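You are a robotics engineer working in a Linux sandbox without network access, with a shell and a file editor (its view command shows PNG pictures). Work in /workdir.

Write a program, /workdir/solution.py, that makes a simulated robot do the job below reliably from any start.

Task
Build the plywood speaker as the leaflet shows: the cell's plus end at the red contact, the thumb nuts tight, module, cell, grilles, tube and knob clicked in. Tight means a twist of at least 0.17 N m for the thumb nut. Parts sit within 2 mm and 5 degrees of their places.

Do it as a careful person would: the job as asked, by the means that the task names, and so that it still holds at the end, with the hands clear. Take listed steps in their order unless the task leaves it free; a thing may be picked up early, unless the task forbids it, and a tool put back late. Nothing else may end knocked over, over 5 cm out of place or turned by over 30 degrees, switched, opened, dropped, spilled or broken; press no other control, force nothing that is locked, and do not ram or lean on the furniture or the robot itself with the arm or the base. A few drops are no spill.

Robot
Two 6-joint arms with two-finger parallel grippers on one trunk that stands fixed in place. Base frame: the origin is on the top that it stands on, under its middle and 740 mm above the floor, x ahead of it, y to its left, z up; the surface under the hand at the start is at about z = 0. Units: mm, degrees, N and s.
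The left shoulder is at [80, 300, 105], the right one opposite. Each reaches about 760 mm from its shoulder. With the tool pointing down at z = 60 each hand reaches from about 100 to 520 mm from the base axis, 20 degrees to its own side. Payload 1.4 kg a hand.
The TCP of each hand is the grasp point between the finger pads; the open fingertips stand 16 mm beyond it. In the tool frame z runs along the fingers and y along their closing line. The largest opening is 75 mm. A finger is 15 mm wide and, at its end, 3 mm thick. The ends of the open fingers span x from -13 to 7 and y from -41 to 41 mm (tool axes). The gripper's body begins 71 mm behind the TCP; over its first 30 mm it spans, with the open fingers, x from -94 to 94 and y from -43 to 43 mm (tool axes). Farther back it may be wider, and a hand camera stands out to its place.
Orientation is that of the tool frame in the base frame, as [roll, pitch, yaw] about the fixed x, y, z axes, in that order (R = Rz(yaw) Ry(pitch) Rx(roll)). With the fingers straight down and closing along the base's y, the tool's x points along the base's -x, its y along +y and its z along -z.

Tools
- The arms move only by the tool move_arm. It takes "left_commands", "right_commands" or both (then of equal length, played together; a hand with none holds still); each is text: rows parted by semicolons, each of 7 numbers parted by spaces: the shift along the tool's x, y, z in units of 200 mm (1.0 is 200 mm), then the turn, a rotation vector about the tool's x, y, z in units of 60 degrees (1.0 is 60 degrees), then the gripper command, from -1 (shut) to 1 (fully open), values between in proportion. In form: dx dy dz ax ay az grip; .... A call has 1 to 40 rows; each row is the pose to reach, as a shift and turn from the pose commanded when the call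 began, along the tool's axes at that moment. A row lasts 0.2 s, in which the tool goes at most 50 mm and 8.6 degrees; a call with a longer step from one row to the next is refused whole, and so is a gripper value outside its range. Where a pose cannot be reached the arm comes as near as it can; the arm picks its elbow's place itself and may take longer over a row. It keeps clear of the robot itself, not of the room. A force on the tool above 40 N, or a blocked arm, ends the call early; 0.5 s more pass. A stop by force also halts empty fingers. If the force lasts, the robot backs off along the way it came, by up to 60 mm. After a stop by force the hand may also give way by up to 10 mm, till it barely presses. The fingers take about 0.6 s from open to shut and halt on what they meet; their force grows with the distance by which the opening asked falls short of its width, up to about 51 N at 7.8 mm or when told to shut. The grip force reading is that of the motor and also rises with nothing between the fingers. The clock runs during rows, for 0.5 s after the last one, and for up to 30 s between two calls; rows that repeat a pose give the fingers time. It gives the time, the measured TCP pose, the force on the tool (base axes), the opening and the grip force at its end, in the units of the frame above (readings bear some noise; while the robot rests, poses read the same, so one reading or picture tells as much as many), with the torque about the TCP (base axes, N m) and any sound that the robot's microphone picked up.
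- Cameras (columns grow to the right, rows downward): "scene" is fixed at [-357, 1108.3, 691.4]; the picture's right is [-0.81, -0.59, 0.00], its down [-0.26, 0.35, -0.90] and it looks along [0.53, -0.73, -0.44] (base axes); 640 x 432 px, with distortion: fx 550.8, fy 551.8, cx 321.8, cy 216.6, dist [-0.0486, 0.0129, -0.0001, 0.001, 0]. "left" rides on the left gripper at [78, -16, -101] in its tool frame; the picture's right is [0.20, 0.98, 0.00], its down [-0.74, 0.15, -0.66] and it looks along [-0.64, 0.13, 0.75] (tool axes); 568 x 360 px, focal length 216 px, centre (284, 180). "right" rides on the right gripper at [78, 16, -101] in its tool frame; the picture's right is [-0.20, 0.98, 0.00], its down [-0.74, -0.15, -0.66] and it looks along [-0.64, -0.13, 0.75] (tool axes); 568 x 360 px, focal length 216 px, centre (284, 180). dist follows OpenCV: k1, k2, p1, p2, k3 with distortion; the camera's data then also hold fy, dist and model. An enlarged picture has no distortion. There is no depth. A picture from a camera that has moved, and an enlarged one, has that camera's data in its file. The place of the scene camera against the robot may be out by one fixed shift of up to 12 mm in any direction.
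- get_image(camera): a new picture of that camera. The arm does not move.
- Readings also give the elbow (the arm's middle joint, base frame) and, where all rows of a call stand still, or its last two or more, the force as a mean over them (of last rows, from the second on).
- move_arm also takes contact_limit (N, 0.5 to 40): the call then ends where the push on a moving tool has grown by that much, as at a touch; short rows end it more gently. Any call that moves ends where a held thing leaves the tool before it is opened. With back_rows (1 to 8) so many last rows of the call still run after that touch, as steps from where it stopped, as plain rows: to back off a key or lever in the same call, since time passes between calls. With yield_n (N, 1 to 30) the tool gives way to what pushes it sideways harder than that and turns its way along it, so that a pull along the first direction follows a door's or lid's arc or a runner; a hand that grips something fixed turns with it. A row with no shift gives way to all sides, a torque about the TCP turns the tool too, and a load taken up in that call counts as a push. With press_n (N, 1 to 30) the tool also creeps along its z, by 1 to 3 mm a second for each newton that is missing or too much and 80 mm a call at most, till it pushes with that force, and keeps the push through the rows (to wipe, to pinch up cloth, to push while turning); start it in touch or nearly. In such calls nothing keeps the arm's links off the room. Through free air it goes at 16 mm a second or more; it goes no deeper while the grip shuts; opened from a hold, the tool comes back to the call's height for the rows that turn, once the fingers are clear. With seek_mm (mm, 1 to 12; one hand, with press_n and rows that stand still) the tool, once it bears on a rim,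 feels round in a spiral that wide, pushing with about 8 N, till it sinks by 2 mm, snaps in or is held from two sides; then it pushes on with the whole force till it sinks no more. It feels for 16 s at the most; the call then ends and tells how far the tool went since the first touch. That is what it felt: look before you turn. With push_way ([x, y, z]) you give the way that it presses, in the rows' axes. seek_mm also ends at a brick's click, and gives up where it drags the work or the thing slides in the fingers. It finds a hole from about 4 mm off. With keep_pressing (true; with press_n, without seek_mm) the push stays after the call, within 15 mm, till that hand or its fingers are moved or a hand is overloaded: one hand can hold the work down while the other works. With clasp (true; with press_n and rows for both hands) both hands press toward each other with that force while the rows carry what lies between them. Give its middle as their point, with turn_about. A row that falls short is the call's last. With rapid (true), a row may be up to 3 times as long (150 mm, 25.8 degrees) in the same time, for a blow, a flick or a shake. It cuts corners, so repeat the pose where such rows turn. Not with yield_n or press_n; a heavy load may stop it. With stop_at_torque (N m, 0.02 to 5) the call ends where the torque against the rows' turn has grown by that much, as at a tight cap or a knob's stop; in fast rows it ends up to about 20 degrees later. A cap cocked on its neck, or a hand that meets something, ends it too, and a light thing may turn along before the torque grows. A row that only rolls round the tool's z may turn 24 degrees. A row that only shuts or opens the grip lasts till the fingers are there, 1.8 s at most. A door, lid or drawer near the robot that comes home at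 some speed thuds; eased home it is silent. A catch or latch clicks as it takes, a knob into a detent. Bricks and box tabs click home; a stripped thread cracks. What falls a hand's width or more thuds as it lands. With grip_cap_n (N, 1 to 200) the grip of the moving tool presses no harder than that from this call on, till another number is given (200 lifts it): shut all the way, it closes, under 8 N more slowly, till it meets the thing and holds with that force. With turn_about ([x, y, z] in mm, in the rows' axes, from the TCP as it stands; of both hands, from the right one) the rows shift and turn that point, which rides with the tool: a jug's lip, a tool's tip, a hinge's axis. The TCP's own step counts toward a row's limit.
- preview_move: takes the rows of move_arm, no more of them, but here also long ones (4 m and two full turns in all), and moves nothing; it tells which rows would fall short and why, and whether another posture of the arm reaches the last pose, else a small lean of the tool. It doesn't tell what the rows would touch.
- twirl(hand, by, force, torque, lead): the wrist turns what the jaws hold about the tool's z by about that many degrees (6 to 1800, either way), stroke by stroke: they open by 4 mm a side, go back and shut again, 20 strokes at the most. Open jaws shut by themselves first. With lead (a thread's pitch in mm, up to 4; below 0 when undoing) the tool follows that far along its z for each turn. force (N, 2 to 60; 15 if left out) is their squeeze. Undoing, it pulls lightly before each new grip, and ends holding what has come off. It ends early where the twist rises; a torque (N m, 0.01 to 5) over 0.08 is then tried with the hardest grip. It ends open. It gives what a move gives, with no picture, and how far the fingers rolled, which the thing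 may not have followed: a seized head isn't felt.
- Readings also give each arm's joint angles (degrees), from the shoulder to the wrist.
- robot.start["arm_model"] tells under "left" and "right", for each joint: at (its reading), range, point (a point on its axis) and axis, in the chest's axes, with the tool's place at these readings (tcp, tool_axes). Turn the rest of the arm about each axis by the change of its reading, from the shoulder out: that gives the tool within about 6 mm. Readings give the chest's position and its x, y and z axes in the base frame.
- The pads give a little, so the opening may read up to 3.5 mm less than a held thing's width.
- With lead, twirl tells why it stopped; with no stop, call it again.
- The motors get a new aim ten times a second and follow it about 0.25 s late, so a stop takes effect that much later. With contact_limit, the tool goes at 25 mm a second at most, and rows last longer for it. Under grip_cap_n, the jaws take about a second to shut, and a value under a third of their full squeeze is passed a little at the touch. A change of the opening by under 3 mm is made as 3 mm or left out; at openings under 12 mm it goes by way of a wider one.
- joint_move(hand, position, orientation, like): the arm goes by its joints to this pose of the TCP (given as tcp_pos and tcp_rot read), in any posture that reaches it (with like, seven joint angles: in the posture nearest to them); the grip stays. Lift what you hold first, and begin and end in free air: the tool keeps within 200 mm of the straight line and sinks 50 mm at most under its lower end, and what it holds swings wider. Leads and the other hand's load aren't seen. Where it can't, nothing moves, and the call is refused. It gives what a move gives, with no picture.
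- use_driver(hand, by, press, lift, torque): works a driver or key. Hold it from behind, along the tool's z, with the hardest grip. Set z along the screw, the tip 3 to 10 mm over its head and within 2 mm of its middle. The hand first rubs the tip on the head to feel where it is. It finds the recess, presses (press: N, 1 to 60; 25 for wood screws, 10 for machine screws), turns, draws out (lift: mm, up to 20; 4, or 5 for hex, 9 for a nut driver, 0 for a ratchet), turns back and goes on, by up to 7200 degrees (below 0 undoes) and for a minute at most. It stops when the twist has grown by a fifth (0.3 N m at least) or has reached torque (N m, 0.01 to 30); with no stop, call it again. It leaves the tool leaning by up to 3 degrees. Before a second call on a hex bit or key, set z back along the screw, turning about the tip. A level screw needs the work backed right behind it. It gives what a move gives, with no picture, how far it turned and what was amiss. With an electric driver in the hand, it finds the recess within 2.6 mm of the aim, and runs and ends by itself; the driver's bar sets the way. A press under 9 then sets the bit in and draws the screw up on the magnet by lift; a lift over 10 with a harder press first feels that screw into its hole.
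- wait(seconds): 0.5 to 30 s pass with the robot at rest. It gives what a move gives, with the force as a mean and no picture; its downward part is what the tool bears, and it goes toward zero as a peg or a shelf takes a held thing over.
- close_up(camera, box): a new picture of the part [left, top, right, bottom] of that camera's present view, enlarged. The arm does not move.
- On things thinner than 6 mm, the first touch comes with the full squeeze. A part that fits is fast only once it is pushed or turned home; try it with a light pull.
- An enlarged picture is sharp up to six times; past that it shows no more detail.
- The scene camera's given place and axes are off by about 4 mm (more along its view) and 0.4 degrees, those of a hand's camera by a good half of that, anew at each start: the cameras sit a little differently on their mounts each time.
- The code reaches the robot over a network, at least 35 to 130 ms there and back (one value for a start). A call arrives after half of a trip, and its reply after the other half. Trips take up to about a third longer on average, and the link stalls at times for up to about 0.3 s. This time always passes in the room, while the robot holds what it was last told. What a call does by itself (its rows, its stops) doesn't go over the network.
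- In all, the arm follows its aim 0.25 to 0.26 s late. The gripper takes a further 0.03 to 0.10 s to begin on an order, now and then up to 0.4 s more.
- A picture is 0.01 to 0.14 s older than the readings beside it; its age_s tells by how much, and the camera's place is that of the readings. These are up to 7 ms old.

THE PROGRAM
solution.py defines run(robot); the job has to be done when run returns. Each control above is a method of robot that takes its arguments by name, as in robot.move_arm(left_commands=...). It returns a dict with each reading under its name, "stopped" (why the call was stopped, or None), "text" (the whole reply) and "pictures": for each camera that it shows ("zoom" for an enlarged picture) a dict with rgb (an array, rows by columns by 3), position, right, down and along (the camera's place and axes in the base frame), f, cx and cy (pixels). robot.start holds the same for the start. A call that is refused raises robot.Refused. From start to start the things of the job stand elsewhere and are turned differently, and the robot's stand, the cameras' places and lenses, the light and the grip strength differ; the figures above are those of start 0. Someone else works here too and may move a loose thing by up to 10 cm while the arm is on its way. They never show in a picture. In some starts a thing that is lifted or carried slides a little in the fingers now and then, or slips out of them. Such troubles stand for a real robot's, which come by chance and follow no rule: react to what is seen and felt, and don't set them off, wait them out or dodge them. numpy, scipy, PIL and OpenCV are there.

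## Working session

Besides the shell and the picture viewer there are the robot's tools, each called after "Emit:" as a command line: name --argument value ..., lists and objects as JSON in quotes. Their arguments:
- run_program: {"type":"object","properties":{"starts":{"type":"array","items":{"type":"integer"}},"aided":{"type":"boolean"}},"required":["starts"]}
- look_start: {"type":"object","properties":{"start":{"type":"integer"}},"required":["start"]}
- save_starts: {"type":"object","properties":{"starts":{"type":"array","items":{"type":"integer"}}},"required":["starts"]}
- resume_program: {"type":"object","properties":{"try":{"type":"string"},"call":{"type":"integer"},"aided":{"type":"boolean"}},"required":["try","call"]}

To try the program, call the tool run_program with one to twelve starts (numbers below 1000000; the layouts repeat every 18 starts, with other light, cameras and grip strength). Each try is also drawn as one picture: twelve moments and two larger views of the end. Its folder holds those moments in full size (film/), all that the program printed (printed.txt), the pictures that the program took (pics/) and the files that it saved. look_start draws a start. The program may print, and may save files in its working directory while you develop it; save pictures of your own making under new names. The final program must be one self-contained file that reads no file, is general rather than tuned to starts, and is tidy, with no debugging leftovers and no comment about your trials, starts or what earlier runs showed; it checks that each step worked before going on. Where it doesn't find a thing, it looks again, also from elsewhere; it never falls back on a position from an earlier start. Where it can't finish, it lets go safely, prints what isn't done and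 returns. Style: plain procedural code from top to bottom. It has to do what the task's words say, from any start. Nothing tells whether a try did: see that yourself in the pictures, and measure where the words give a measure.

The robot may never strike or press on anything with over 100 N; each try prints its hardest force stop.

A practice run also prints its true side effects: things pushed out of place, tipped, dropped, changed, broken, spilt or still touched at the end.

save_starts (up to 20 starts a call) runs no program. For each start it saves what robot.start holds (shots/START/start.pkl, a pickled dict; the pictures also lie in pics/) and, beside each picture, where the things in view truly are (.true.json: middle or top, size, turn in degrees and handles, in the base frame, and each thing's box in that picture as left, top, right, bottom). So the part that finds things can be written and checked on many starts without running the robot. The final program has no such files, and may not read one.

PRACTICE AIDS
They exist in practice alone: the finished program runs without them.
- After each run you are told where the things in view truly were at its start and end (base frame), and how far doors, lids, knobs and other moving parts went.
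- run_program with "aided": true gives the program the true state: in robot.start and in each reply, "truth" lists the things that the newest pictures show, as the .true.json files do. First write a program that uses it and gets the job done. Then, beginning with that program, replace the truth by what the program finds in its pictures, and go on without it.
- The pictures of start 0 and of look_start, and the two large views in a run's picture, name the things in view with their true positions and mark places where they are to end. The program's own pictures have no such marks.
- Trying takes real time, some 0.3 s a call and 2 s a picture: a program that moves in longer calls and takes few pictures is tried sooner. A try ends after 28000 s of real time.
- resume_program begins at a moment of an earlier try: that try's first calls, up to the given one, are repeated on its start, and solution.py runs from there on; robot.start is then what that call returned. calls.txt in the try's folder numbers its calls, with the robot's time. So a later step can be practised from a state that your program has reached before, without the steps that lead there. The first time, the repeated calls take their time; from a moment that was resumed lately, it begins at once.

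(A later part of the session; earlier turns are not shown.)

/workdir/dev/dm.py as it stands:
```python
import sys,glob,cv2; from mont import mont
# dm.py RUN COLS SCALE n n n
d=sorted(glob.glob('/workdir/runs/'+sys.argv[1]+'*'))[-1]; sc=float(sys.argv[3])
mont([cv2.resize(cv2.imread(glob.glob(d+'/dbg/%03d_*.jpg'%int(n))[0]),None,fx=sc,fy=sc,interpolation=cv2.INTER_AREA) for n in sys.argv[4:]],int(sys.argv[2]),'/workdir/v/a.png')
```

```bash
cd /workdir && awk '/===== cell/{f=1} /===== module/{f=0} f' runs/040_start32/log.txt | grep -Ev 'fit#[0-9]* (board|panel|speaker|cabinet)' | cut -c1-120 | head -34; sed -n 1,60p src/s70_plan.py
```

```text
[73] ===== cell t=102 wall 409
[73] PLAN cell (218 316 21) left cost 12.2 lean 5 stop None t=102
[74] travel left (236.0 312.3 63.6) q (2 -9 128 65 97 -2) miss (0.1 -0.1 0.2 0.0 0.3 0.1)
[76] fit#16 cell z2.4 e0.75 c1.00 n182 s3.7 d (1.7 2.8 -7.0) (0.3 2.8 0.4)
[76] fit#17 cell z2.4 e0.68 c1.00 n166 s2.1 d (-1.2 -1.2 -0.8) (0.1 0.6 -0.8)
[76] fit#18 cell z2.4 e0.65 c0.38 n158 s0.6 d (0.1 0.1 -0.3) (0.0 0.1 0.0)
[77] settle True tol 1.5 (-0.2 -0.1 -0.0) (0.0 0.1 -0.2)
[79] fit#21 cell z2.6 e0.80 c1.00 n195 s3.1 d (1.3 1.1 -5.7) (0.3 2.2 0.3)
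[79] fit#22 cell z2.6 e0.64 c1.00 n155 s1.9 d (-1.2 -1.2 -0.6) (0.1 0.6 -0.3)
[79] fit#23 cell z2.6 e0.73 c0.50 n176 s0.1 d (0.0 0.0 -0.1) (0.0 -0.0 0.0)
[85] settle False tol 0.8 (-3.5 -1.4 4.5) (-0.5 1.1 -0.1)
[85] TRACE goal (1 -2 131 57 97 -3) (0.2 -0.7 -0.4 1.7 -0.2 -0.0) (-0.2 -0.1 -0.8 2.1 -0.6 -0.1) (-0.0 -0.0 -0.8 2.1 -0.
[85] PRINT trouble: the fingers do not get to the cell
[87] PLAN cell (220 319 15) left cost 24.2 lean 6 stop None t=124
[88] travel left (242.5 315.2 57.3) q (1 -4 126 65 97 -3) miss (-0.0 0.5 -0.0 -0.7 0.0 -0.2)
[90] fit#26 cell z2.4 e0.73 c0.96 n175 s0.5 d (-0.5 -0.0 -0.9) (0.0 0.2 0.3)
[90] fit#27 cell z2.4 e0.64 c0.96 n147 s2.4 d (-0.8 -1.1 -0.8) (0.1 0.8 -0.4)
[90] fit#28 cell z2.4 e0.61 c0.43 n141 s0.8 d (0.1 0.1 -0.4) (0.0 0.2 0.0)
[92] settle True tol 1.5 (-0.5 -0.3 -1.3) (0.2 0.8 0.0)
[94] fit#31 cell z2.6 e0.80 c1.00 n194 s3.4 d (1.5 1.4 -6.1) (0.3 2.1 0.1)
[94] fit#32 cell z2.6 e0.65 c1.00 n159 s2.2 d (-1.1 -1.2 -0.8) (0.1 0.7 -0.2)
[94] fit#33 cell z2.6 e0.72 c0.50 n175 s0.1 d (0.0 0.0 -0.1) (-0.0 -0.0 -0.0)
[100] settle False tol 0.8 (-1.8 -1.6 1.6) (-0.6 1.4 0.3)
[100] TRACE goal (1 -2 131 57 97 -2) (0.4 -0.2 -0.1 0.7 -0.1 0.2) (-0.3 -0.2 -0.1 0.7 -0.7 -0.0) (-0.2 -0.2 -0.2 0.8 -0.
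[101] open_to 0 gap 16.6 force 56
[103]  fit#34 cell z2.4 e0.77 c1.00 n133 s2.0 d (-0.1 0.6 0.8) (0.0 -0.1 0.4)
[103] held (18.2 0.7 15.6) z (-1.000 0.006 -0.024) gap 16.6
[104] travel left (270.1 -16.0 76.7) q (61 32 75 74 95 -26) miss (0.0 0.3 0.0 -0.8 -0.3 0.1)
[106]   fit#39 cell z2.0 e0.66 c0.92 n113 s0.5 d (0.1 0.0 0.1) (-0.4 0.0 0.1)
[106]   fit#40 cell z2.0 e0.85 c0.96 n152 s2.3 d (-0.9 1.4 6.5) (-1.6 0.0 0.1)
[106]  held (19.5 -0.3 9.8) z (-0.999 0.004 -0.051) gap 16.6
[106] watch (2.72 -1.92 31.17)(-0.1 -2.1 -0.4)
[114] settle True tol 0.5 (-0.4 0.0 -0.4) (-0.0 -0.1 0.0)
[116]   fit#45 cell z2.1 e0.86 c0.97 n153 s0.4 d (-0.0 -0.1 -0.2) (-0.1 0.0 0.1)
# ---------------------------------------------------------------- choosing grips

def grips(points, lead, width, turns=(0,), tilts=(0, -15, 15, -30, 30), frame=np.eye(3), cost=0):
    """Tool poses in a thing's frame that have one of the points lead mm beyond the TCP."""
    return [SimpleNamespace(pose=pose(frame, point) @ tool((0, 0, 0), turn, tilt) @ shift(z=-lead), width=width,
                            cost=cost + abs(tilt) / 20 + norm(np.subtract(point, points[0])) / 10 * (len(points) > 2))
            for point in points for turn in turns for tilt in tilts]


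STEEP = [side * tilt for tilt in (46, 56, 66, 90, 120, 135, 150, 178) for side in (-1, 1)]
SWAY = {"driver": (11, 22), "grille": (11, 22), "knob": (11, 22), "nut": (8, 16), "tube": (7, 14)}
GRIPS = {
    "cabinet": grips([(0, -49, -7), (0, 49, -7)], 9, 6, (0, 180), (0, -15, 15)),
    "cell": grips([(0, 0, 0), (0, 0, -20), (0, 0, 20)], 11, 18, (0, 180), (0, -8, 8, -16, 16, -30, 30), ry(-90))
    + grips([(0, 0, 0), (0, 0, -20), (0, 0, 20)], 13.2, 18, (0, 180), (0, -10, 10), ry(-90), cost=8)
    + grips([(0, 0, 0)], 12, 65, (90, 270), (0,), ry(-90)),
    "module": grips([(0, 0, 8.5)], 12.5, 12.8, (0, 180), (0, -15, 15)),
    "partition": grips([(0, 0, -8)], 10, 4, (90,)),
    "panel": grips([(0, -19.6, -2.5)], 13, 64.8, (0, 180), (0, -12, 12))
    + grips([(0, -19.6, -2.5)], 14.5, 64.8, (0, 180), (1,)),
    "nut": grips([(0, 0, -5)], 10, 21.6) + grips([(0, 0, -5)], 12, 21.6, tilts=STEEP),
    "driver": grips([(0, 0, -3)], 13.8, 52, tilts=(0,)) + grips([(0, 0, -3)], 9, 52, tilts=np.r_[-95:-19:15, 20:96:15])
    + grips([(0, 0, -28)], 11, 32, tilts=STEEP[6:]),
    "grille": grips([(0, 0, -5)], 12.5, 59, tilts=(0,)) + grips([(0, 0, -5)], 13.8, 59, tilts=(-18, 18)),
    "tube": grips([(0, 0, -3.5)], 15, 30, tilts=(0,)) + grips([(0, 0, -3.5)], 15.5, 30, tilts=(-15, 15))
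    + grips([(0, 0, -3.5)], 12, 30, tilts=STEEP),
    "knob": grips([(0, 0, -7)], 11, 22) + grips([(0, 0, -7)], 12, 22, tilts=STEEP),
}


def alike(kind):
    """The turns about its own z that leave a thing as it was."""
    period = KINDS[kind][1] or (5 if kind == "cell" else 10)
    return np.array([pose(rz(a)) for a in range(0, 360, period)])


def best_pose(arm, solids, poses, gap, lift, shunned=()):
    """The cost and the best of these tool poses, each to be reached from lift mm above it."""
    q, above = joints_for(arm, poses), joints_for(arm, shift(z=lift) @ poses)
    margin = np.minimum(room(q), room(above))
    lean = np.degrees(np.arccos(np.clip(-poses[:, 2, 2], -1, 1)))
    costs = lean / 8 + np.maximum(16 - margin, 0) / 3 + np.abs(q[:, 5]) / 100
    costs += sum(6 * (norm(q - failed, axis=1) < 25) for failed in shunned)
    costs[(margin < 2.5) | (lean > 50)] = np.inf
    order, points, best = np.argsort(costs), hand_points(gap), (np.inf, None)
    line_of_sight = np.linspace([6, 0, 2], arm.mount[:3, 3], 14)
    for batch in np.array_split(order, len(order) // 6 + 1):
        if costs[batch[0]] >= best[0]:
            break
        totals = costs[batch] + np.maximum(6 - clearances(solids, shift(z=6) @ poses[batch], points, 8), 0)
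        totals[clearances(solids, poses[batch], points, 8) < -0.5] = np.inf
        totals += np.clip(6 - clearances(solids, poses[batch], line_of_sight, 8, 0), 0, 7)
        own = np.array([min(own_gap(arm.hand, joints[k], points) for joints in (q, above)) for k in batch])
        totals += np.where(own < 1, np.inf, np.maximum(15 - own, 0) ** 2 / 12)
        if totals.min() < best[0]:
            best = (totals.min(), poses[batch[totals.argmin()]])
    return best


def ways_to_grip(w, thing, places, lift, keys=None):
```

```bash
cd /workdir && sed -n 1581,1725p runs/041_start39/log.txt | grep -Ev 'fit#[0-9]* (board|panel|cabinet|speaker)|TRACE| held ' | cut -c1-120 | head -90; cat src/s65_survey.py | sed -n '/^def ground_height/,/^def overlaps/p' | head -30
```

```text
[1460] ===== grille t=1790 wall 4412
[1460] PLAN grille (490 -371 19) right cost 6.8 lean 1 stop None t=1790
[1461] travel right (498.5 -374.1 60.8) q (-7 54 39 80 90 -6) miss (-0.2 -0.3 0.4 -3.2 0.3 -0.0)
[1463] fit#810 grille z3.2 e0.08 c0.40 n37 s2.4 d (6.7 -0.8 1.1) (-6.0 4.7 2.1)
[1463] fit#811 grille z3.2 e0.08 c0.41 n35 s1.6 d (3.0 -1.3 0.1) (-0.6 -0.1 0.2)
[1463] PRINT trouble: the grille is not where it was
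[1466]  travel right (457.9 -370.7 136.0) q (-9 28 66 67 87 -7) miss (0.0 0.4 0.3 0.0 -0.4 0.1)
[1472]  travel right (495.3 -370.8 126.9) q (-9 21 81 44 84 -7) miss (0.0 0.3 -0.4 0.6 -0.6 -0.1)
[1478]  travel right (389.9 -361.7 141.0) q (-9 10 89 61 93 11) miss (0.0 -0.2 -0.1 -0.0 -0.1 -0.4)
[1484]  fit#816 grille z3.6 e0.58 c0.95 n207 s1.1 d (-0.9 -2.7 0.4) (1.1 1.0 -0.4)
[1484]  fit#817 grille z3.6 e0.58 c0.96 n212 s2.2 d (3.4 -1.9 0.1) (-0.4 0.2 0.2)
[1484] FOUND grille (555.2 -376.0 18.6) tilt 19 merit 0.56
[1484] PRINT trouble: the grille is not where it was
[1485]  travel right (456.5 -372.3 140.7) q (-9 27 67 67 87 -8) miss (-0.1 -0.5 0.4 -0.1 -0.4 -0.1)
[1491]  travel right (495.1 -372.3 127.1) q (-9 21 82 44 85 -7) miss (-0.1 0.2 -0.2 0.4 -0.0 0.1)
[1497]  fit#820 grille z3.6 e0.45 c0.95 n213 s3.4 d (2.5 -3.9 -1.9) (-3.4 -7.9 -0.5)
[1497]  fit#821 grille z3.6 e0.44 c0.95 n205 s1.6 d (-2.8 -0.7 -0.1) (0.6 -0.2 -0.2)
[1499]  travel right (390.0 -361.7 141.7) q (-9 10 88 62 93 11) miss (0.0 -0.1 -0.3 0.2 -0.0 -0.2)
[1505]  fit#824 grille z3.6 e0.61 c0.96 n222 s3.4 d (3.9 -1.8 1.7) (-2.4 -11.1 0.0)
[1505]  fit#825 grille z3.6 e0.55 c0.96 n202 s1.4 d (0.1 0.1 -0.0) (0.9 -0.2 -0.3)
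[1505] FOUND grille (558.2 -377.1 18.5) tilt 19 merit 0.53
[1505] PRINT trouble: the grille is not where it was
[1506]  travel right (458.9 -372.3 140.0) q (-9 27 66 67 87 -7) miss (-0.2 0.1 -0.3 0.0 -0.5 0.1)
[1512]  travel right (496.1 -372.5 126.8) q (-9 21 81 44 85 -7) miss (-0.1 0.5 -0.6 0.5 -0.1 0.1)
[1518]  travel right (389.6 -361.8 140.0) q (-9 10 89 61 92 11) miss (-0.1 -0.3 0.4 -0.4 -0.1 -0.2)
[1524]  fit#830 grille z3.6 e0.61 c1.00 n224 s4.3 d (4.2 -2.5 1.0) (7.6 -12.0 -0.6)
[1524]  fit#831 grille z3.6 e0.70 c0.97 n260 s3.8 d (-1.0 -0.6 0.0) (0.4 0.6 -0.0)
[1526]  fit#833 grille z3.6 e0.60 c0.96 n214 s2.1 d (1.3 -3.9 1.3) (-1.0 -5.2 0.2)
[1526]  fit#834 grille z3.6 e0.59 c0.96 n212 s1.9 d (0.6 -0.4 -0.0) (0.9 0.0 -0.3)
[1526] FOUND grille (559.0 -378.8 22.0) tilt 1 merit 0.67
[1526] PLAN grille (559 -379 22) right cost 7.0 lean 17 stop None t=1839
[1527] travel right (553.6 -381.1 51.7) q (-8 51 48 60 89 -0) miss (-0.2 0.4 0.1 -0.1 -0.1 0.1)
[1529] fit#835 grille z3.1 e0.78 c0.89 n363 s5.0 d (11.3 -3.2 -6.0) (-0.4 -0.6 0.0)
[1529] fit#836 grille z3.1 e0.78 c0.89 n363 s2.8 d (0.3 -0.1 -0.3) (-0.0 -0.0 0.0)
[1531] settle True tol 1.5 (-0.5 -1.1 -0.8) (0.2 0.0 -0.3)
[1533] fit#837 grille z3.6 e0.79 c0.92 n366 s2.8 d (2.1 -1.2 -1.4) (-0.1 -0.1 0.0)
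[1533] fit#838 grille z3.6 e0.79 c0.92 n366 s2.4 d (4.7 -1.2 0.5) (-0.1 -0.2 -0.0)
[1533] PLAN grille (577 -385 10) right cost 9.7 lean 18 stop None t=1850
[1534] travel right (574.0 -384.9 47.9) q (-8 57 38 62 89 -1) miss (-0.1 -0.0 -0.8 0.4 -0.1 0.0)
[1536] fit#839 grille z3.1 e0.80 c0.90 n374 s1.0 d (1.3 -0.8 1.6) (-0.1 -0.2 0.0)
[1536] fit#840 grille z3.1 e0.80 c0.90 n374 s2.1 d (1.7 -0.5 0.4) (-0.2 -0.4 -0.0)
[1542] settle True tol 1.5 (-0.7 0.0 -1.1) (0.3 -0.2 0.3)
[1544] fit#841 grille z3.6 e0.78 c0.92 n364 s1.8 d (-1.1 0.2 2.1) (0.1 -0.1 0.0)
[1544] fit#842 grille z3.6 e0.78 c0.92 n364 s3.5 d (2.2 -0.6 0.9) (-0.0 -0.5 0.0)
[1557] settle False tol 0.8 (1.1 -0.3 1.9) (-0.0 -0.6 -0.1)
[1558] open_to 0 gap 57.2 force 54
[1560]  fit#843 grille z3.6 e0.75 c1.00 n330 s3.5 d (-2.7 0.2 -1.1) (-0.0 0.6 -0.0)
[1561] travel right (228.0 79.9 111.7) q (66 24 76 56 83 -11) miss (0.1 0.3 0.1 0.4 -0.3 -0.1)
[1563]   fit#847 grille z2.8 e0.66 c0.94 n290 s4.1 d (-0.5 -3.2 -1.2) (-0.5 0.3 0.0)
[1563]   fit#848 grille z2.8 e0.66 c0.94 n290 s1.6 d (-1.2 -5.2 0.4) (-0.5 0.4 0.0)
[1563] watch (0.36 -1.81 14.90)(-0.9 -0.5 0.3)
[1566] settle True tol 0.45 (-0.1 -0.1 -0.2) (0.1 -0.2 0.4)
[1568]   fit#852 grille z2.9 e0.62 c0.95 n272 s4.0 d (-0.5 -3.1 -1.2) (-0.5 0.2 -0.0)
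[1568]   fit#853 grille z2.9 e0.62 c0.95 n271 s1.6 d (-1.2 -5.2 0.3) (-0.5 0.3 -0.0)
[1568] watch (-0.37 0.82 8.26)(0.5 0.4 0.4)
[1571] settle True tol 0.45 (-0.2 -0.2 -0.4) (-0.1 -0.2 0.2)
[1573]   fit#857 grille z2.9 e0.65 c0.96 n288 s4.0 d (-0.5 -3.1 -1.2) (-0.5 0.3 -0.0)
[1573]   fit#858 grille z2.9 e0.65 c0.96 n288 s1.6 d (-1.2 -5.1 0.3) (-0.5 0.4 -0.0)
[1573] watch (0.15 0.01 8.12)(0.2 0.2 0.2)
[1574]  dip 5.0 (229.4 81.3 99.6) (-0.3 -1.8 1.6)
[1575]  sink (1.5) (229.1 81.1 100.1) F (2.1 2.7 4.2) clicks 3
[1576]  shake (0.7 3.0) (228.9 80.8 99.5) F (0.9 1.1 3.4) clicks 3
[1577]  sink (1.5) (228.9 80.8 98.9) F (-1.9 -5.9 3.3) clicks 3
[1580]    fit#862 grille z3.1 e0.71 c0.90 n314 s4.0 d (-0.5 -3.1 -1.2) (-0.3 0.4 -0.0)
[1580]    fit#863 grille z3.1 e0.71 c0.90 n314 s1.6 d (-1.3 -5.1 0.3) (-0.4 0.5 -0.0)
[1580]  watch (0.22 -0.02 3.21)(0.3 0.2 0.0)
[1580] lower_in True
[1581] push (6.0) (228.8 80.9 99.1) F (0.0 -0.3 4.7) clicks 3
[1582] push (12.0) (227.6 80.7 97.4) F (-1.0 -1.5 10.6) clicks 3
[1583] push (18.0) (226.0 79.4 96.1) F (-0.5 0.4 16.4) clicks 3
[1584] push (24.0) (225.1 76.9 91.1) F (-1.4 1.4 21.8) clicks 3
[1585] push (30.0) (224.0 76.9 85.8) F (0.7 2.5 28.3) clicks 3
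[1586]     ! move_arm stopped in row 5 (right hand): the arm was blocked; the commanded pose is now the measured one [] 
[1586] push (35.0) (227.6 80.4 96.5) F (0.9 -0.2 3.6) clicks 3
[1587] push (2.0) (227.5 80.5 96.3) F (-0.1 -1.4 5.1) clicks 3
[1589] open_to 75 gap 74.9 force 0
[1593] fit#867 grille z3.6 e0.77 c0.77 n360 s2.8 d (0.7 -1.9 2.4) (7.8 -2.1 0.2)
[1593] fit#868 grille z3.6 e0.44 c0.85 n206 s2.5 d (0.3 0.0 1.4) (1.3 -0.3 -0.0)
[1594]  travel right (238.9 -368.2 159.5) q (-17 -7 103 80 90 -6) miss (0.2 0.0 0.0 0.0 0.2 0.0)
[1595]  travel left (226.9 77.7 134.2) q (49 12 89 79 89 2) miss (0.3 -0.1 0.5 -0.2 -0.0 0.2)
[1597]  fit#872 grille z3.5 e0.81 c0.85 n371 s1.0 d (-0.2 -2.2 0.7) (-0.2 -0.2 -0.0)
[1597]  fit#873 grille z3.5 e0.32 c0.83 n147 s5.3 d (-0.7 -1.6 2.3) (-1.4 0.5 0.0)
[1598]  open_to 53 gap 53.4 force 0
[1604]  settle False tol 0.6 (-3.8 3.7 1.9) (0.9 0.6 -0.7)
[1605]  dip 5 (225.2 79.7 109.0) (-1.4 1.9 6.2)
[1606]  push (6.0) (225.8 79.7 109.0) F (0.3 -0.9 8.1) clicks 3
[1607]  push (12.0) (225.9 79.7 108.5) F (1.2 -2.3 13.8) clicks 3
[1608]  push (18.0) (225.9 79.5 108.0) F (-1.4 -0.1 18.8) clicks 3
[1609]  push (24.0) (226.0 79.6 107.7) F (-1.0 -1.2 25.4) clicks 3
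[1610]  push (30.0) (225.4 80.8 105.6) F (-1.9 -1.2 29.9) clicks 3
```

```bash
cd /workdir && grep -n "LEANING" src/*.py | cut -c1-170; sed -n '/^def ground_height/,/^$/p' src/*.py; sed -n '/^def find_in/,/^def overlaps/p' src/s65_survey.py; grep -n "^def new_thing" -A6 src/*.py | cut -d- -f3-
```

```text
src/s45_colours.py:68:LEANING = 19
src/s45_colours.py:79:    "grille": (2, 0, [(0, 10), (LEANING, 18.5)]),
src/s45_colours.py:93:    return FALLEN[kind] if kind in ("module", "panel") else [rest for rest in rests_of(kind) if rest[0] != LEANING]
src/s60_see.py:227:        places = grid * [1, 1, tilt != LEANING] + [0, 0, height]
src/s60_see.py:232:        for yaw in np.arange(0, max(turn, 1), 15 if turn < 360 or tilt != LEANING else 45) if len(places) else ():
src/s75_handle.py:16:    rests = [(tilt, height + ground * (tilt != LEANING)) for tilt, height in rests_of(thing.kind)]
src/s75_handle.py:37:        level = height + ground_height(w, middle[None, :2])[0] * (tilt != LEANING) + (ry(tilt) @ centre)[2]
def ground_height(w, xy):
    """The height of the mat or the table at these places."""
    if "board" not in w.marks:
        return np.zeros(len(xy))
    board = w.marks["board"].pose
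    on_board = np.abs((xy - board[:2, 3]) @ board[:2, :2]) < [160, 360]
    return np.where(on_board.all(1), board[2, 3], 0.0)

def find_in(w, pics, kind, rests):
    """Things of this kind that the pictures show and that are not yet known, the surest first."""
    sightings, distinct = [], []
    for pic in pics:
        for T in scan_small(w, pic, kind, rests):
            thing = new_thing(kind)
            found = max((fit_thing(w, pic, thing, U, spread_for(U, [4, 4, 1.5, 2.5, 2.5, 8])) for U in headings(kind, T)), key=merit_of)
            set_pose(w, thing, found["pose"], "board")
            sightings.append((merit_of(found) * min(found["count"], 250) ** 0.3, thing))
    for _, thing in sorted(sightings, key=lambda sighting: -sighting[0]):
        gaps = [norm(middle_of(w, thing) - middle_of(w, other)) for other in distinct]
        if min(gaps, default=99) > 5 and sum(gap < 20 for gap in gaps) < 2 and len(distinct) < KINDS[kind][0] * 2 + 5:
            distinct.append(thing)
            thing.merit = evidence_for(w, pics, thing)
    return sorted(distinct, key=lambda thing: -thing.merit)


def adopt(w, sightings):
    """Take on the surest sightings, as far as things of their kinds are missing; the others stay as hunches."""
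    for thing in sorted(sightings, key=lambda thing: -thing.merit):
        known = sum(other.kind == thing.kind for other in w.things)
        if thing.merit > 0.05 and known < KINDS[thing.kind][0] and not overlaps(w, thing):
            set_pose(w, thing, at_ease(w, thing, pose_of(w, thing)), "board")
            w.things.append(thing)
        else:
            w.hunches.append(thing)


def replay(w, views):
    """Learn from the landmarks in pictures that were taken earlier, and note where their cameras were."""
    now, plays = w.reading, {hand: arm.play for hand, arm in w.arms.items()}
    for view in views:
        take_reading(w, view.reading)
        w.arms[view.hand].play = view.play
        for name in standing_marks(w):
            track(w, view.pics[0], name)
        view.camera = inv(w.marks["board"].pose) @ true_camera(w.arms[view.hand])
    take_reading(w, now)
    for hand, arm in w.arms.items():
        arm.play = plays[hand]
    for view in views:
        for pic in view.pics:
            pic["camera"] = w.marks["board"].pose @ view.camera


def study_views(w, views):
    """Find the board, panel and cabinet in these views, and learn the arms' errors from them."""
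    for name in LANDMARKS:
        add_landmark(w, name, scan_large(w, [view.pics[0] for view in views], name))
    first_doubt = w.cov.copy()
    replay(w, views)
    for name in ("panel", "cabinet"):
        if turned_round(w, [pic for view in views for pic in view.pics[1:]], name) > 0:
            turn_round(w, name)
    w.cov = 0.9 * w.cov + 0.1 * first_doubt
    replay(w, views[::-1])
    replay(w, views)


def view_pose(hand, view):
    x, y, z, yaw, tilt = view
    return tool((x, y * SIDE[hand], z), yaw * SIDE[hand], tilt)


def park(w, hand):
    arm = w.arms[hand]
    goal = joints_for(arm, view_pose(hand, PARKED))
    if np.abs(goal - arm.q).max() > 5:
        travel(w, hand, goal)


def reach(w, hand, goal):
    """Travel with the other hand out of the way, unless that one is holding the work down."""
    if not w.arms[OTHER[hand]].bearing:
        park(w, OTHER[hand])
    travel(w, hand, goal)


def take_view(w, hand):
    arm, wide = w.arms[hand], take_picture(w, hand)
    if arm.balance is None:
        arm.balance = wide["balance"] = white_balance(wide)
    return SimpleNamespace(hand=hand, reading=w.reading, play=arm.play,
                           pics=[wide] + [take_picture(w, hand, box) for box in TILES])


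def survey(w):
    """Look over the whole board with both hands and find all that belongs to the job."""
    views = []
    for hand, arm in w.arms.items():
        for view in VIEWS:
            travel(w, hand, joints_for(arm, view_pose(hand, view)))
            if view is VIEWS[0]:
                calibrate_fingers(w, hand)
            views.append(take_view(w, hand))
        park(w, hand)
    study_views(w, views)
    w.surveyed = True
    tiles = [pic for view in views for pic in view.pics[1:]]
    views.clear()
    for kinds in (SMALL_KINDS[:5], SMALL_KINDS[5:]):
        adopt(w, [thing for kind in kinds for thing in find_in(w, tiles, kind, KINDS[kind][2])])
src/s60_see.py:3:def new_thing(kind, frame="base", T=np.eye(4)):
    return SimpleNamespace(kind=kind, frame=frame, pose=T, merit=0.0, done=False, shunned=[], misses=0, seat=None, home=None)


def frame_pose(w, frame):
    if frame in SIDE:
        return true_tool(w.arms[frame])
```

```bash
cd /workdir && grep -E "=====|PRINT|FOUND|PLAN" runs/041_start38/log.txt | head -14 | cut -c1-110; awk '/===== module/{f=1} /===== partition/{f=0} f' runs/041_start38/log.txt | grep -Ev 'fit#[0-9]* (board|panel|speaker|cabinet)' | cut -c1-125 | head -40
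```

```text
[72] FOUND nut (194.9 -235.1 26.1) tilt 0 merit 0.62
[189] PRINT trouble: a nut is not to be found
[207] FOUND partition (291.3 283.2 56.7) tilt 0 merit 0.90
[207] PLAN cabinet (209 24 70) right cost 0.3 lean 0 stop None t=226
[232] ===== cell t=259 wall 1072
[232] PLAN cell (183 319 21) left cost 4.8 lean 15 stop None t=259
[273] ===== module t=312 wall 1150
[273] PLAN module (181 228 21) left cost 0.6 lean 0 stop None t=312
[286] PRINT trouble: the fingers do not get to the module
[288] PLAN module (182 230 21) left cost 6.7 lean 1 stop None t=332
[291] PRINT trouble: the module is not where it was
[310] FOUND module (245.0 345.8 13.0) tilt 1 merit 0.68
[310] PLAN module (245 346 13) left cost 0.6 lean 1 stop None t=358
[323] PRINT trouble: the fingers do not get to the module
[273] ===== module t=312 wall 1150
[273] PLAN module (181 228 21) left cost 0.6 lean 0 stop None t=312
[274] travel left (180.4 228.0 93.8) q (40 -23 130 75 86 -45) miss (-0.1 -0.4 -0.1 0.3 0.0 -0.0)
[276] fit#145 module z3.6 e0.78 c0.91 n266 s0.6 d (0.9 1.6 -0.6) (-1.0 -0.2 -1.2)
[276] fit#146 module z3.6 e0.78 c0.92 n262 s1.2 d (0.0 -0.0 -0.0) (-0.5 -0.1 0.1)
[278] settle True tol 1.5 (-0.1 -0.1 1.0) (-0.5 -0.5 -0.4)
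[280] fit#149 module z3.5 e0.76 c0.94 n237 s0.7 d (-0.0 -0.3 -0.9) (-0.3 -0.2 0.1)
[280] fit#150 module z3.5 e0.76 c0.94 n226 s1.4 d (-0.0 0.3 -0.1) (-0.5 -0.2 0.1)
[286] settle False tol 0.8 (1.7 1.6 2.2) (0.2 -0.8 -0.0)
[286] TRACE goal (39 -21 141 62 86 -47) (-0.0 -0.1 -0.6 0.9 0.6 -0.0) (-0.1 -0.2 -0.5 0.7 0.6 -0.0) (-0.2 0.6 -0.8 0.9 0.6 -0
[286] PRINT trouble: the fingers do not get to the module
[288] PLAN module (182 230 21) left cost 6.7 lean 1 stop None t=332
[289] travel left (180.0 228.4 89.8) q (39 -23 131 74 85 -47) miss (-0.1 0.3 0.2 -0.2 -0.9 0.2)
[291] fit#153 module z3.5 e0.42 c0.27 n133 s3.8 d (-0.4 -15.4 2.5) (-3.4 6.0 -2.6)
[291] fit#154 module z3.5 e0.38 c0.29 n126 s1.4 d (-2.1 -1.3 0.0) (-0.1 0.0 1.9)
[291] PRINT trouble: the module is not where it was
[294]  travel left (240.0 369.8 158.3) q (-20 -6 103 85 87 -6) miss (0.1 0.2 0.3 -0.2 0.1 0.1)
[295]  travel right (171.2 167.7 130.5) q (76 28 69 51 86 -4) miss (0.3 -0.2 -0.2 0.6 -0.0 -0.1)
[301]  travel right (237.7 -370.1 162.5) q (-19 -7 103 83 90 -10) miss (0.1 -0.9 0.1 0.1 0.4 0.2)
[302]      ! move_arm None ['heard: thud'] 
[302]  travel left (224.7 238.4 136.0) q (16 -24 121 71 85 1) miss (0.0 -0.0 0.6 -0.9 -1.1 0.2)
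[308]  fit#167 module z3.6 e0.72 c0.96 n236 s0.4 d (0.4 0.3 -0.3) (0.3 -0.4 0.2)
[308]  fit#168 module z3.6 e0.71 c0.96 n233 s2.0 d (0.1 -0.1 -0.0) (0.2 -0.9 0.0)
[310]  fit#173 module z3.6 e0.77 c0.50 n17 s1.8 d (-3.7 -2.6 1.4) (2.3 -0.4 1.1)
[310]  fit#174 module z3.6 e0.76 c0.50 n16 s0.3 d (0.2 -0.3 0.4) (0.0 -0.0 -0.3)
[310] FOUND module (245.0 345.8 13.0) tilt 1 merit 0.68
[310] PLAN module (245 346 13) left cost 0.6 lean 1 stop None t=358
[311] travel left (245.4 346.7 82.7) q (-9 -9 123 67 87 -30) miss (-0.0 -0.1 0.4 -0.8 0.3 0.0)
[313] fit#177 module z3.5 e0.78 c0.97 n259 s0.4 d (0.4 1.0 -0.5) (-0.2 -0.3 0.1)
[313] fit#178 module z3.5 e0.77 c0.96 n257 s1.4 d (0.1 0.1 -0.0) (0.1 -0.7 0.0)
[315] settle True tol 1.5 (-1.1 0.5 -0.2) (0.2 0.4 0.1)
[317] fit#181 module z3.6 e0.73 c0.98 n216 s0.6 d (0.1 0.3 -0.7) (-0.2 -1.0 0.0)
[317] fit#182 module z3.6 e0.71 c0.98 n208 s2.2 d (0.1 0.1 -0.1) (0.0 -1.1 -0.0)
[323] settle False tol 0.8 (-3.4 -1.8 4.1) (-0.5 0.8 0.2)
[323] TRACE goal (-9 -6 131 56 87 -31) (0.1 -0.6 -0.5 1.7 -0.4 0.3) (0.1 -0.1 -0.8 2.0 -0.3 0.2) (0.2 -0.2 -0.7 1.9 -0.3 0.3)
[323] PRINT trouble: the fingers do not get to the module
[325] PLAN module (245 347 13) left cost 6.6 lean 1 stop None t=382
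[326] travel left (247.6 347.5 81.7) q (-9 -9 123 67 87 -31) miss (0.1 -0.0 0.5 -1.3 -0.0 0.0)
[328] fit#185 module z3.4 e0.78 c0.93 n258 s0.5 d (1.6 -0.1 -0.5) (0.0 -0.3 -0.1)
[328] fit#186 module z3.4 e0.76 c0.93 n252 s1.6 d (0.2 0.1 -0.0) (0.1 -0.8 0.0)
```

```bash
cd /workdir/dev && python dm.py 041_start38 2 0.8 149 153 181 185; grep -n "TRACE" ../runs/041_start38/log.txt | head -2 | cut -c1-400; sed -n '/^def settle/,/^def open_to/p' ../src/s50_move.py
```

```text
251:[286] TRACE goal (39 -21 141 62 86 -47) (-0.0 -0.1 -0.6 0.9 0.6 -0.0) (-0.1 -0.2 -0.5 0.7 0.6 -0.0) (-0.2 0.6 -0.8 0.9 0.6 -0.1) (-0.1 -0.6 -0.1 0.4 0.7 -0.1) (-0.2 0.3 -0.6 0.6 0.7 -0.1) (-0.1 -0.6 -0.1 0.2 0.7 -0.1)
298:[323] TRACE goal (-9 -6 131 56 87 -31) (0.1 -0.6 -0.5 1.7 -0.4 0.3) (0.1 -0.1 -0.8 2.0 -0.3 0.2) (0.2 -0.2 -0.7 1.9 -0.3 0.3) (0.2 -0.2 -0.7 1.9 -0.3 0.3) (0.0 -0.2 -0.7 1.9 -0.4 0.2) (0.0 -0.3 -0.7 1.9 -0.4 0.2)
def settle(w, hand, T, tolerance, point=(0, 0, 10), levers=(0.6, 0.6, 0.5)):
    """Bring a point of the tool to where it is at pose T, by short pulses on the joints that do most good.

    The levers say how many mm of error a degree about each base axis is worth."""
    arm = w.arms[hand]
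    J = jacobian(hand, arm.q)
    J[:3] += np.cross(np.radians(J[3:].T), T[:3, :3] @ point).T
    J *= np.array([1, 1, 0.6, *levers])[:, None] / tolerance
    misses = []
    for _ in range(12):
        miss = J @ (joints_for(arm, T) - arm.q)
        misses.append(norm(miss))
        if misses[-1] < 1 or len(misses) > 5 and min(misses[-5:]) > 0.9 * min(misses[:-5]) and misses[-1] < 1.3 * min(misses):
            break
        choices = []
        for used in itertools.product((False, True), repeat=6):
            want = np.linalg.solve((J * used).T @ (J * used) + 0.05 * np.eye(6), (J * used).T @ miss)
            choices.append((norm(miss - J @ want) ** 2 + 0.5 * norm(J * used * PULSE_SCATTER) ** 2, want))
        want = min(choices[1:], key=lambda choice: choice[0])[1]
        way, before = np.sign(want), arm.q
        want = want - arm.errors[PLAY] * (way - arm.play) * np.abs(way)
        if np.abs(want).max() > 1.5:
            straight(w, hand, T)
            continue
        kick = 1.5 * way * np.where(way > 0, *arm.drag) + want / PULSE_GAIN
        stopped = send(w, hand, [np.where(way, before + kick, at_rest(arm, before)), at_rest(arm, before + want)])
        if stopped:
            raise Trouble(stopped)
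        for j in np.flatnonzero(way):
            short = (want[j] - arm.q[j] + before[j]) * way[j] / PULSE_GAIN[j] / 1.5
            arm.drag[int(way[j] < 0), j] += 0.5 * np.clip(short, -0.4, 0.4)
        arm.drag = np.clip(arm.drag, DRAG - 0.7, DRAG + 0.9)
    return misses[-1] < 1


def open_to(w, hand, gap, **options):
```

View /workdir/v/a.png

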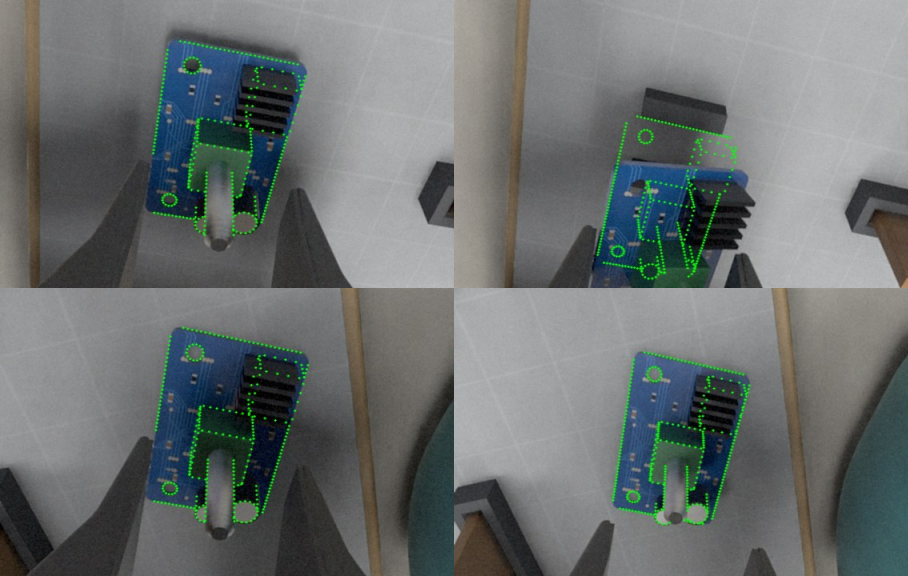

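```bash
cd /workdir && awk '/===== cell/{f=1} /===== module/{f=0} f' runs/041_start46/log.txt | grep -Ev 'fit#[0-9]* (board|panel|speaker|cabinet)| held ' | cut -c1-118 | head -100
```

```text
[176] ===== cell t=212 wall 1027
[176] PLAN cell (142 337 21) left cost 17.2 lean 26 stop None t=212
[177] travel left (153.3 352.6 61.8) q (-13 -14 135 77 110 51) miss (-0.2 0.6 -0.1 -0.1 0.2 0.3)
[179] fit#85 cell z2.3 e0.78 c1.00 n183 s0.4 d (0.6 -0.4 -0.5) (-0.6 0.3 0.3)
[179] fit#86 cell z2.3 e0.78 c1.00 n182 s1.0 d (0.1 -0.3 -0.1) (-0.4 0.2 -0.0)
[179] fit#87 cell z2.3 e0.72 c0.39 n168 s0.5 d (0.0 0.0 -0.1) (-0.2 0.1 0.0)
[180] settle True tol 1.5 (-0.5 0.3 -0.9) (-0.0 0.3 0.0)
[182] fit#89 cell z2.6 e0.86 c1.00 n182 s0.3 d (-0.1 0.0 -0.3) (-0.0 0.0 0.3)
[182] fit#90 cell z2.6 e0.85 c1.00 n182 s0.9 d (0.1 -0.3 -0.1) (-0.3 0.1 -0.0)
[182] fit#91 cell z2.6 e0.78 c0.41 n168 s0.3 d (0.0 0.1 -0.0) (-0.1 0.0 0.0)
[189] settle False tol 0.8 (-2.7 -0.3 3.0) (0.1 0.4 0.1)
[189] TRACE goal (-13 -11 141 68 110 51) (-0.1 0.3 -0.5 1.3 -0.0 -0.3) (-0.2 0.2 -0.5 1.3 0.0 -0.1) (-0.0 0.3 -0.5 1.3
[189] PRINT trouble: the fingers do not get to the cell
[191] PLAN cell (143 336 21) left cost 23.2 lean 26 stop None t=241
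[192] travel left (153.2 350.8 58.3) q (-13 -13 136 76 110 51) miss (0.0 0.7 0.7 -0.9 0.1 0.0)
[194] fit#93 cell z2.3 e0.79 c1.00 n186 s0.3 d (-0.7 0.6 -0.2) (-0.1 0.0 0.5)
[194] fit#94 cell z2.3 e0.80 c1.00 n186 s0.8 d (0.1 -0.2 -0.1) (-0.3 0.1 -0.1)
[194] fit#95 cell z2.3 e0.73 c0.39 n171 s0.3 d (0.0 0.1 -0.0) (-0.1 0.0 0.0)
[199] settle True tol 1.5 (-0.2 -0.3 -0.0) (0.1 -0.2 0.4)
[201] fit#97 cell z2.6 e0.86 c1.00 n185 s0.2 d (0.1 0.1 -0.2) (-0.1 0.0 0.1)
[201] fit#98 cell z2.6 e0.86 c1.00 n185 s0.8 d (0.1 -0.2 -0.1) (-0.3 0.1 -0.0)
[201] fit#99 cell z2.6 e0.79 c0.41 n171 s0.2 d (0.0 0.1 -0.0) (-0.1 0.0 0.0)
[207] settle False tol 0.8 (-3.3 -1.4 2.8) (-0.6 1.6 0.2)
[207] TRACE goal (-14 -11 141 68 110 51) (0.2 -0.6 -0.0 1.3 -0.1 -0.2) (-0.3 0.1 -0.4 1.4 -0.4 -0.1) (0.2 0.6 -0.5 1.5
[207] PRINT trouble: the fingers do not get to the cell
[209] PLAN cell (142 336 21) left cost 29.6 lean 21 stop None t=268
[210] travel left (153.5 352.3 61.1) q (-17 -19 137 74 107 47) miss (-0.2 -0.0 0.4 -0.8 -0.0 -0.1)
[212] fit#101 cell z2.3 e0.69 c1.00 n161 s0.3 d (-1.5 0.6 -0.0) (-0.1 0.1 0.7)
[212] fit#102 cell z2.3 e0.70 c1.00 n164 s0.7 d (0.0 -0.0 -0.0) (-0.3 0.1 -0.1)
[212] fit#103 cell z2.3 e0.65 c0.41 n152 s0.3 d (0.1 0.0 0.0) (-0.1 0.1 0.0)
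[215] settle True tol 1.5 (1.0 -0.8 -0.8) (-0.1 0.7 0.3)
[217] fit#105 cell z2.6 e0.80 c1.00 n176 s0.3 d (0.4 -0.0 -0.4) (-0.2 0.1 -0.2)
[217] fit#106 cell z2.6 e0.80 c1.00 n174 s1.0 d (0.1 -0.3 -0.1) (-0.4 0.2 -0.0)
[217] fit#107 cell z2.6 e0.72 c0.41 n158 s0.4 d (0.0 0.0 -0.0) (-0.1 0.1 0.0)
[223] settle False tol 0.8 (-2.5 -1.2 1.9) (-0.4 0.4 0.1)
[223] TRACE goal (-17 -17 143 66 107 47) (0.0 0.1 -0.3 0.9 -0.1 -0.2) (-0.3 0.6 -0.5 1.1 -0.3 0.0) (-0.2 -0.4 -0.1 0.9
[224] open_to 0 gap 16.5 force 54
[226]  fit#108 cell z2.5 e0.91 c1.00 n158 s1.8 d (0.3 -0.6 -0.5) (0.1 -0.1 0.9)
[227] travel left (207.7 15.7 75.2) q (67 10 105 55 94 -27) miss (-0.1 -0.3 0.6 -1.0 -0.3 -0.0)
[229]   fit#113 cell z2.0 e0.80 c1.00 n138 s1.9 d (-0.5 0.5 -0.3) (0.5 0.0 1.0)
[229] watch (0.95 -0.73 27.12)(-0.4 0.0 0.3)
[236] settle True tol 0.5 (0.0 0.5 -0.2) (-0.0 -0.0 0.0)
[238]   fit#118 cell z2.1 e0.80 c1.00 n138 s1.8 d (-0.5 0.5 -0.3) (0.5 0.0 0.9)
[238] watch (-0.15 0.05 18.00)(0.2 -0.4 -0.0)
[239] settle True tol 0.5 (-0.1 0.3 -0.3) (0.0 0.0 -0.6)
[241]   fit#123 cell z2.1 e0.78 c1.00 n135 s1.8 d (-0.4 0.5 -0.3) (0.6 -0.0 0.9)
[241] watch (0.01 0.38 18.14)(0.2 -0.3 -0.6)
[242]  dip 5.0 (207.7 16.6 64.2) (-0.9 0.6 1.4)
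[243]  sink (1.5) (206.6 17.5 56.8) F (0.2 -0.9 1.6) clicks 0
[244]  sink (1.5) (207.1 17.4 55.2) F (-1.1 -0.4 10.5) clicks 0
[245]  shake (0.7 3.0) (207.1 17.6 55.6) F (0.6 -1.5 2.7) clicks 0
[246]  sink (1.5) (207.2 17.4 54.8) F (-1.8 -0.6 9.1) clicks 0
[249]    fit#128 cell z2.2 e0.89 c1.00 n130 s1.8 d (-0.6 0.4 -0.3) (0.4 0.0 0.8)
[249]  watch (-0.72 -0.19 7.31)(0.3 -0.5 0.4)
[249] lower_in True
[250] push (6.0) (207.1 17.5 55.0) F (0.2 -1.4 4.3) clicks 0
[251] push (12.0) (206.4 17.3 54.4) F (1.0 -0.3 10.5) clicks 0
[252] push (18.0) (206.6 17.6 52.8) F (-0.5 -0.7 14.4) clicks 0
[253] push (24.0) (206.8 17.7 50.8) F (-0.5 0.0 21.8) clicks 0
[254] push (30.0) (205.6 20.1 46.5) F (-0.4 -0.7 25.7) clicks 0
[255] push (35.0) (205.7 20.4 45.3) F (-1.8 0.0 31.6) clicks 0
[256] push (39.0) (205.5 20.5 44.8) F (-0.9 1.1 36.2) clicks 0
[257]     ! move_arm stopped in row 3 (left hand): the force on the tool passed its limit at 43 N (the readings are fr
[257] push (54.0) (207.1 17.0 51.5) F (-0.7 -0.4 3.6) clicks 0
[258] push (2.0) (207.4 17.0 51.9) F (-0.2 -0.2 4.5) clicks 0
[260] open_to 30 gap 25.8 force 0
[264] fit#133 cell z2.7 e0.81 c1.00 n152 s4.5 d (-0.1 -0.2 7.7) (0.6 -0.0 -1.5)
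[264] fit#134 cell z2.7 e0.81 c1.00 n153 s2.7 d (-0.3 0.4 0.2) (0.0 -0.0 -0.5)
[264] PRINT trouble: the cell does not sit in its place
[266] PLAN cell (209 33 48) left cost 1.9 lean 1 stop None t=351
[267] travel left (208.8 30.7 88.0) q (64 16 94 69 89 -30) miss (0.1 0.1 0.5 -1.1 0.1 -0.1)
[269] fit#139 cell z2.7 e0.54 c0.75 n128 s2.9 d (1.8 8.2 0.1) (-9.3 0.2 0.7)
[269] fit#140 cell z2.7 e0.49 c0.88 n106 s5.5 d (-0.7 -0.0 11.6) (-0.6 0.0 1.7)
[270] settle True tol 1.5 (0.3 -0.3 1.5) (0.0 -0.4 -0.1)
[272] fit#145 cell z3.0 e0.53 c0.91 n101 s5.1 d (-7.1 0.5 -3.5) (-2.8 0.1 0.5)
[272] fit#146 cell z3.0 e0.32 c0.40 n55 s4.3 d (0.3 -0.2 12.3) (0.2 -0.0 -0.5)
[276] settle True tol 0.8 (-0.2 -0.4 0.7) (-0.3 -0.0 -0.1)
[277] open_to 0 gap 16.5 force 54
[279]  fit#147 cell z2.8 e0.48 c0.88 n73 s2.2 d (-0.6 -0.2 -0.0) (1.2 -0.2 -0.7)
[279]  fit#148 cell z2.8 e0.91 c0.93 n141 s2.2 d (-0.3 2.3 -3.1) (12.8 0.1 0.3)
[280] travel left (208.0 34.0 77.5) q (65 2 113 49 92 -29) miss (-0.0 -0.1 0.2 -0.1 0.3 0.2)
[282] PRINT trouble: the cabinet is not where it was
[285]  travel left (171.2 61.4 139.0) q (63 -5 106 65 89 1) miss (0.1 -0.2 0.0 0.3 0.2 -0.1)
[290] FOUND cabinet (190.9 45.3 71.2) -91.8
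[291] travel left (210.4 46.9 77.3) q (64 -0 116 49 91 -32) miss (-0.1 -0.0 0.3 -0.0 0.2 0.1)
[293]   fit#163 cell z2.3 e0.81 c0.96 n124 s0.8 d (0.2 -0.0 0.1) (0.2 -0.0 0.5)
[293] watch (-1.94 -1.08 26.74)(0.2 0.5 0.6)
[298] settle True tol 0.5 (-0.5 -0.1 -0.3) (0.6 -0.4 -0.7)
[300]   fit#168 cell z2.4 e0.81 c0.98 n126 s0.4 d (-0.1 -0.1 0.0) (0.3 -0.0 -0.1)
[300] watch (-0.03 -0.22 18.38)(0.6 0.3 -1.1)
[301] settle True tol 0.5 (-0.3 -0.1 -0.1) (0.4 -0.4 0.1)
[303]   fit#173 cell z2.3 e0.82 c0.99 n128 s0.5 d (-0.1 -0.0 0.1) (0.3 -0.0 -0.0)
[303] watch (0.42 0.12 18.55)(0.7 -0.0 0.2)
[304]  dip 5.0 (210.8 44.6 65.9) (0.6 0.9 -1.1)
[305]  sink (1.5) (208.9 45.8 60.5) F (-0.4 -1.8 1.1) clicks 0
[306]  sink (1.5) (210.1 45.5 57.4) F (-0.3 0.2 4.4) clicks 0
[307]  sink (1.5) (210.4 45.4 52.9) F (-0.2 0.1 5.2) clicks 0
[308]     ! move_arm None ['heard: snap'] 
[308] lower_in True
[309] push (2.0) (210.2 45.5 52.2) F (0.8 -0.6 -1.0) clicks 1
```

```bash
cd /workdir/dev && python dm.py 041_start46 2 0.8 97 108 133 139; sed -n '/^def hand_points/,/^def own_gap/p' ../src/s50_move.py | head -75
```

```text
def hand_points(gap):
    """Points all over the gripper and its camera, in the tool's frame."""
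    points = []
    for z in (16, 13, 10, 6, 2, -3, -8, -14, -20, -27, -35, -44):
        back = np.interp(-z, [-16, 6, 27, 45], [-4.5, -22.9, -49, -66])
        thick = np.interp(-z, [-16, 11.1, 44], [2.9, 7.7, 20.8])
        for part in np.linspace(0, 1, int((7 - back) / 7) + 2):
            outside = thick + part * (min(thick, 5) - thick)
            points += [(7 + part * (back - 7), side * (gap / 2 + y), z) for side in (-1, 1) for y in (0, outside)]
    points += [(x, y, -52) for x in np.linspace(-98, 14, 9) for y in np.linspace(-62, 62, 9)]
    points += [(x, y, z) for x in (-92, 14) for y in (-62, 0, 62) for z in (-75, -100)]
    points += [(x, y, z) for x in (-76, -12) for y in (-25, 25) for z in (-130, -170, -200)]
    points += [(x, y, z) for x in (45, 80, 106) for y in (-30, 0, 30) for z in (-94, -125)]
    return np.array(points, float)


def clearances(solids, poses, points, cap=25.0, doubt=0.04):
    """For each tool pose, how far the points stay from the solids, less an allowance for their lever."""
    placed = (points @ poses[:, :3, :3].transpose(0, 2, 1) + poses[:, None, :3, 3]).reshape(-1, 3)
    gaps = np.full(len(placed), cap + 10.0)
    low, high = placed.min(0) - cap, placed.max(0) + cap
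    for first, last, planes in solids:
        if (first < high).all() and (last > low).all():
            near = np.flatnonzero(placed[:, 2] < last[2] + cap)
            near = near[((placed[near, :2] > first[:2] - cap) & (placed[near, :2] < last[:2] + cap)).all(1)]
            gaps[near] = np.minimum(gaps[near], (placed[near] @ planes[:, :3].T + planes[:, 3]).max(1, initial=-99))
    allowance = doubt * np.maximum(norm(points, axis=1) - 25, 0)
    return np.minimum((gaps.reshape(len(poses), -1) - allowance).min(1), cap)


def own_gap(hand, q, points):
```

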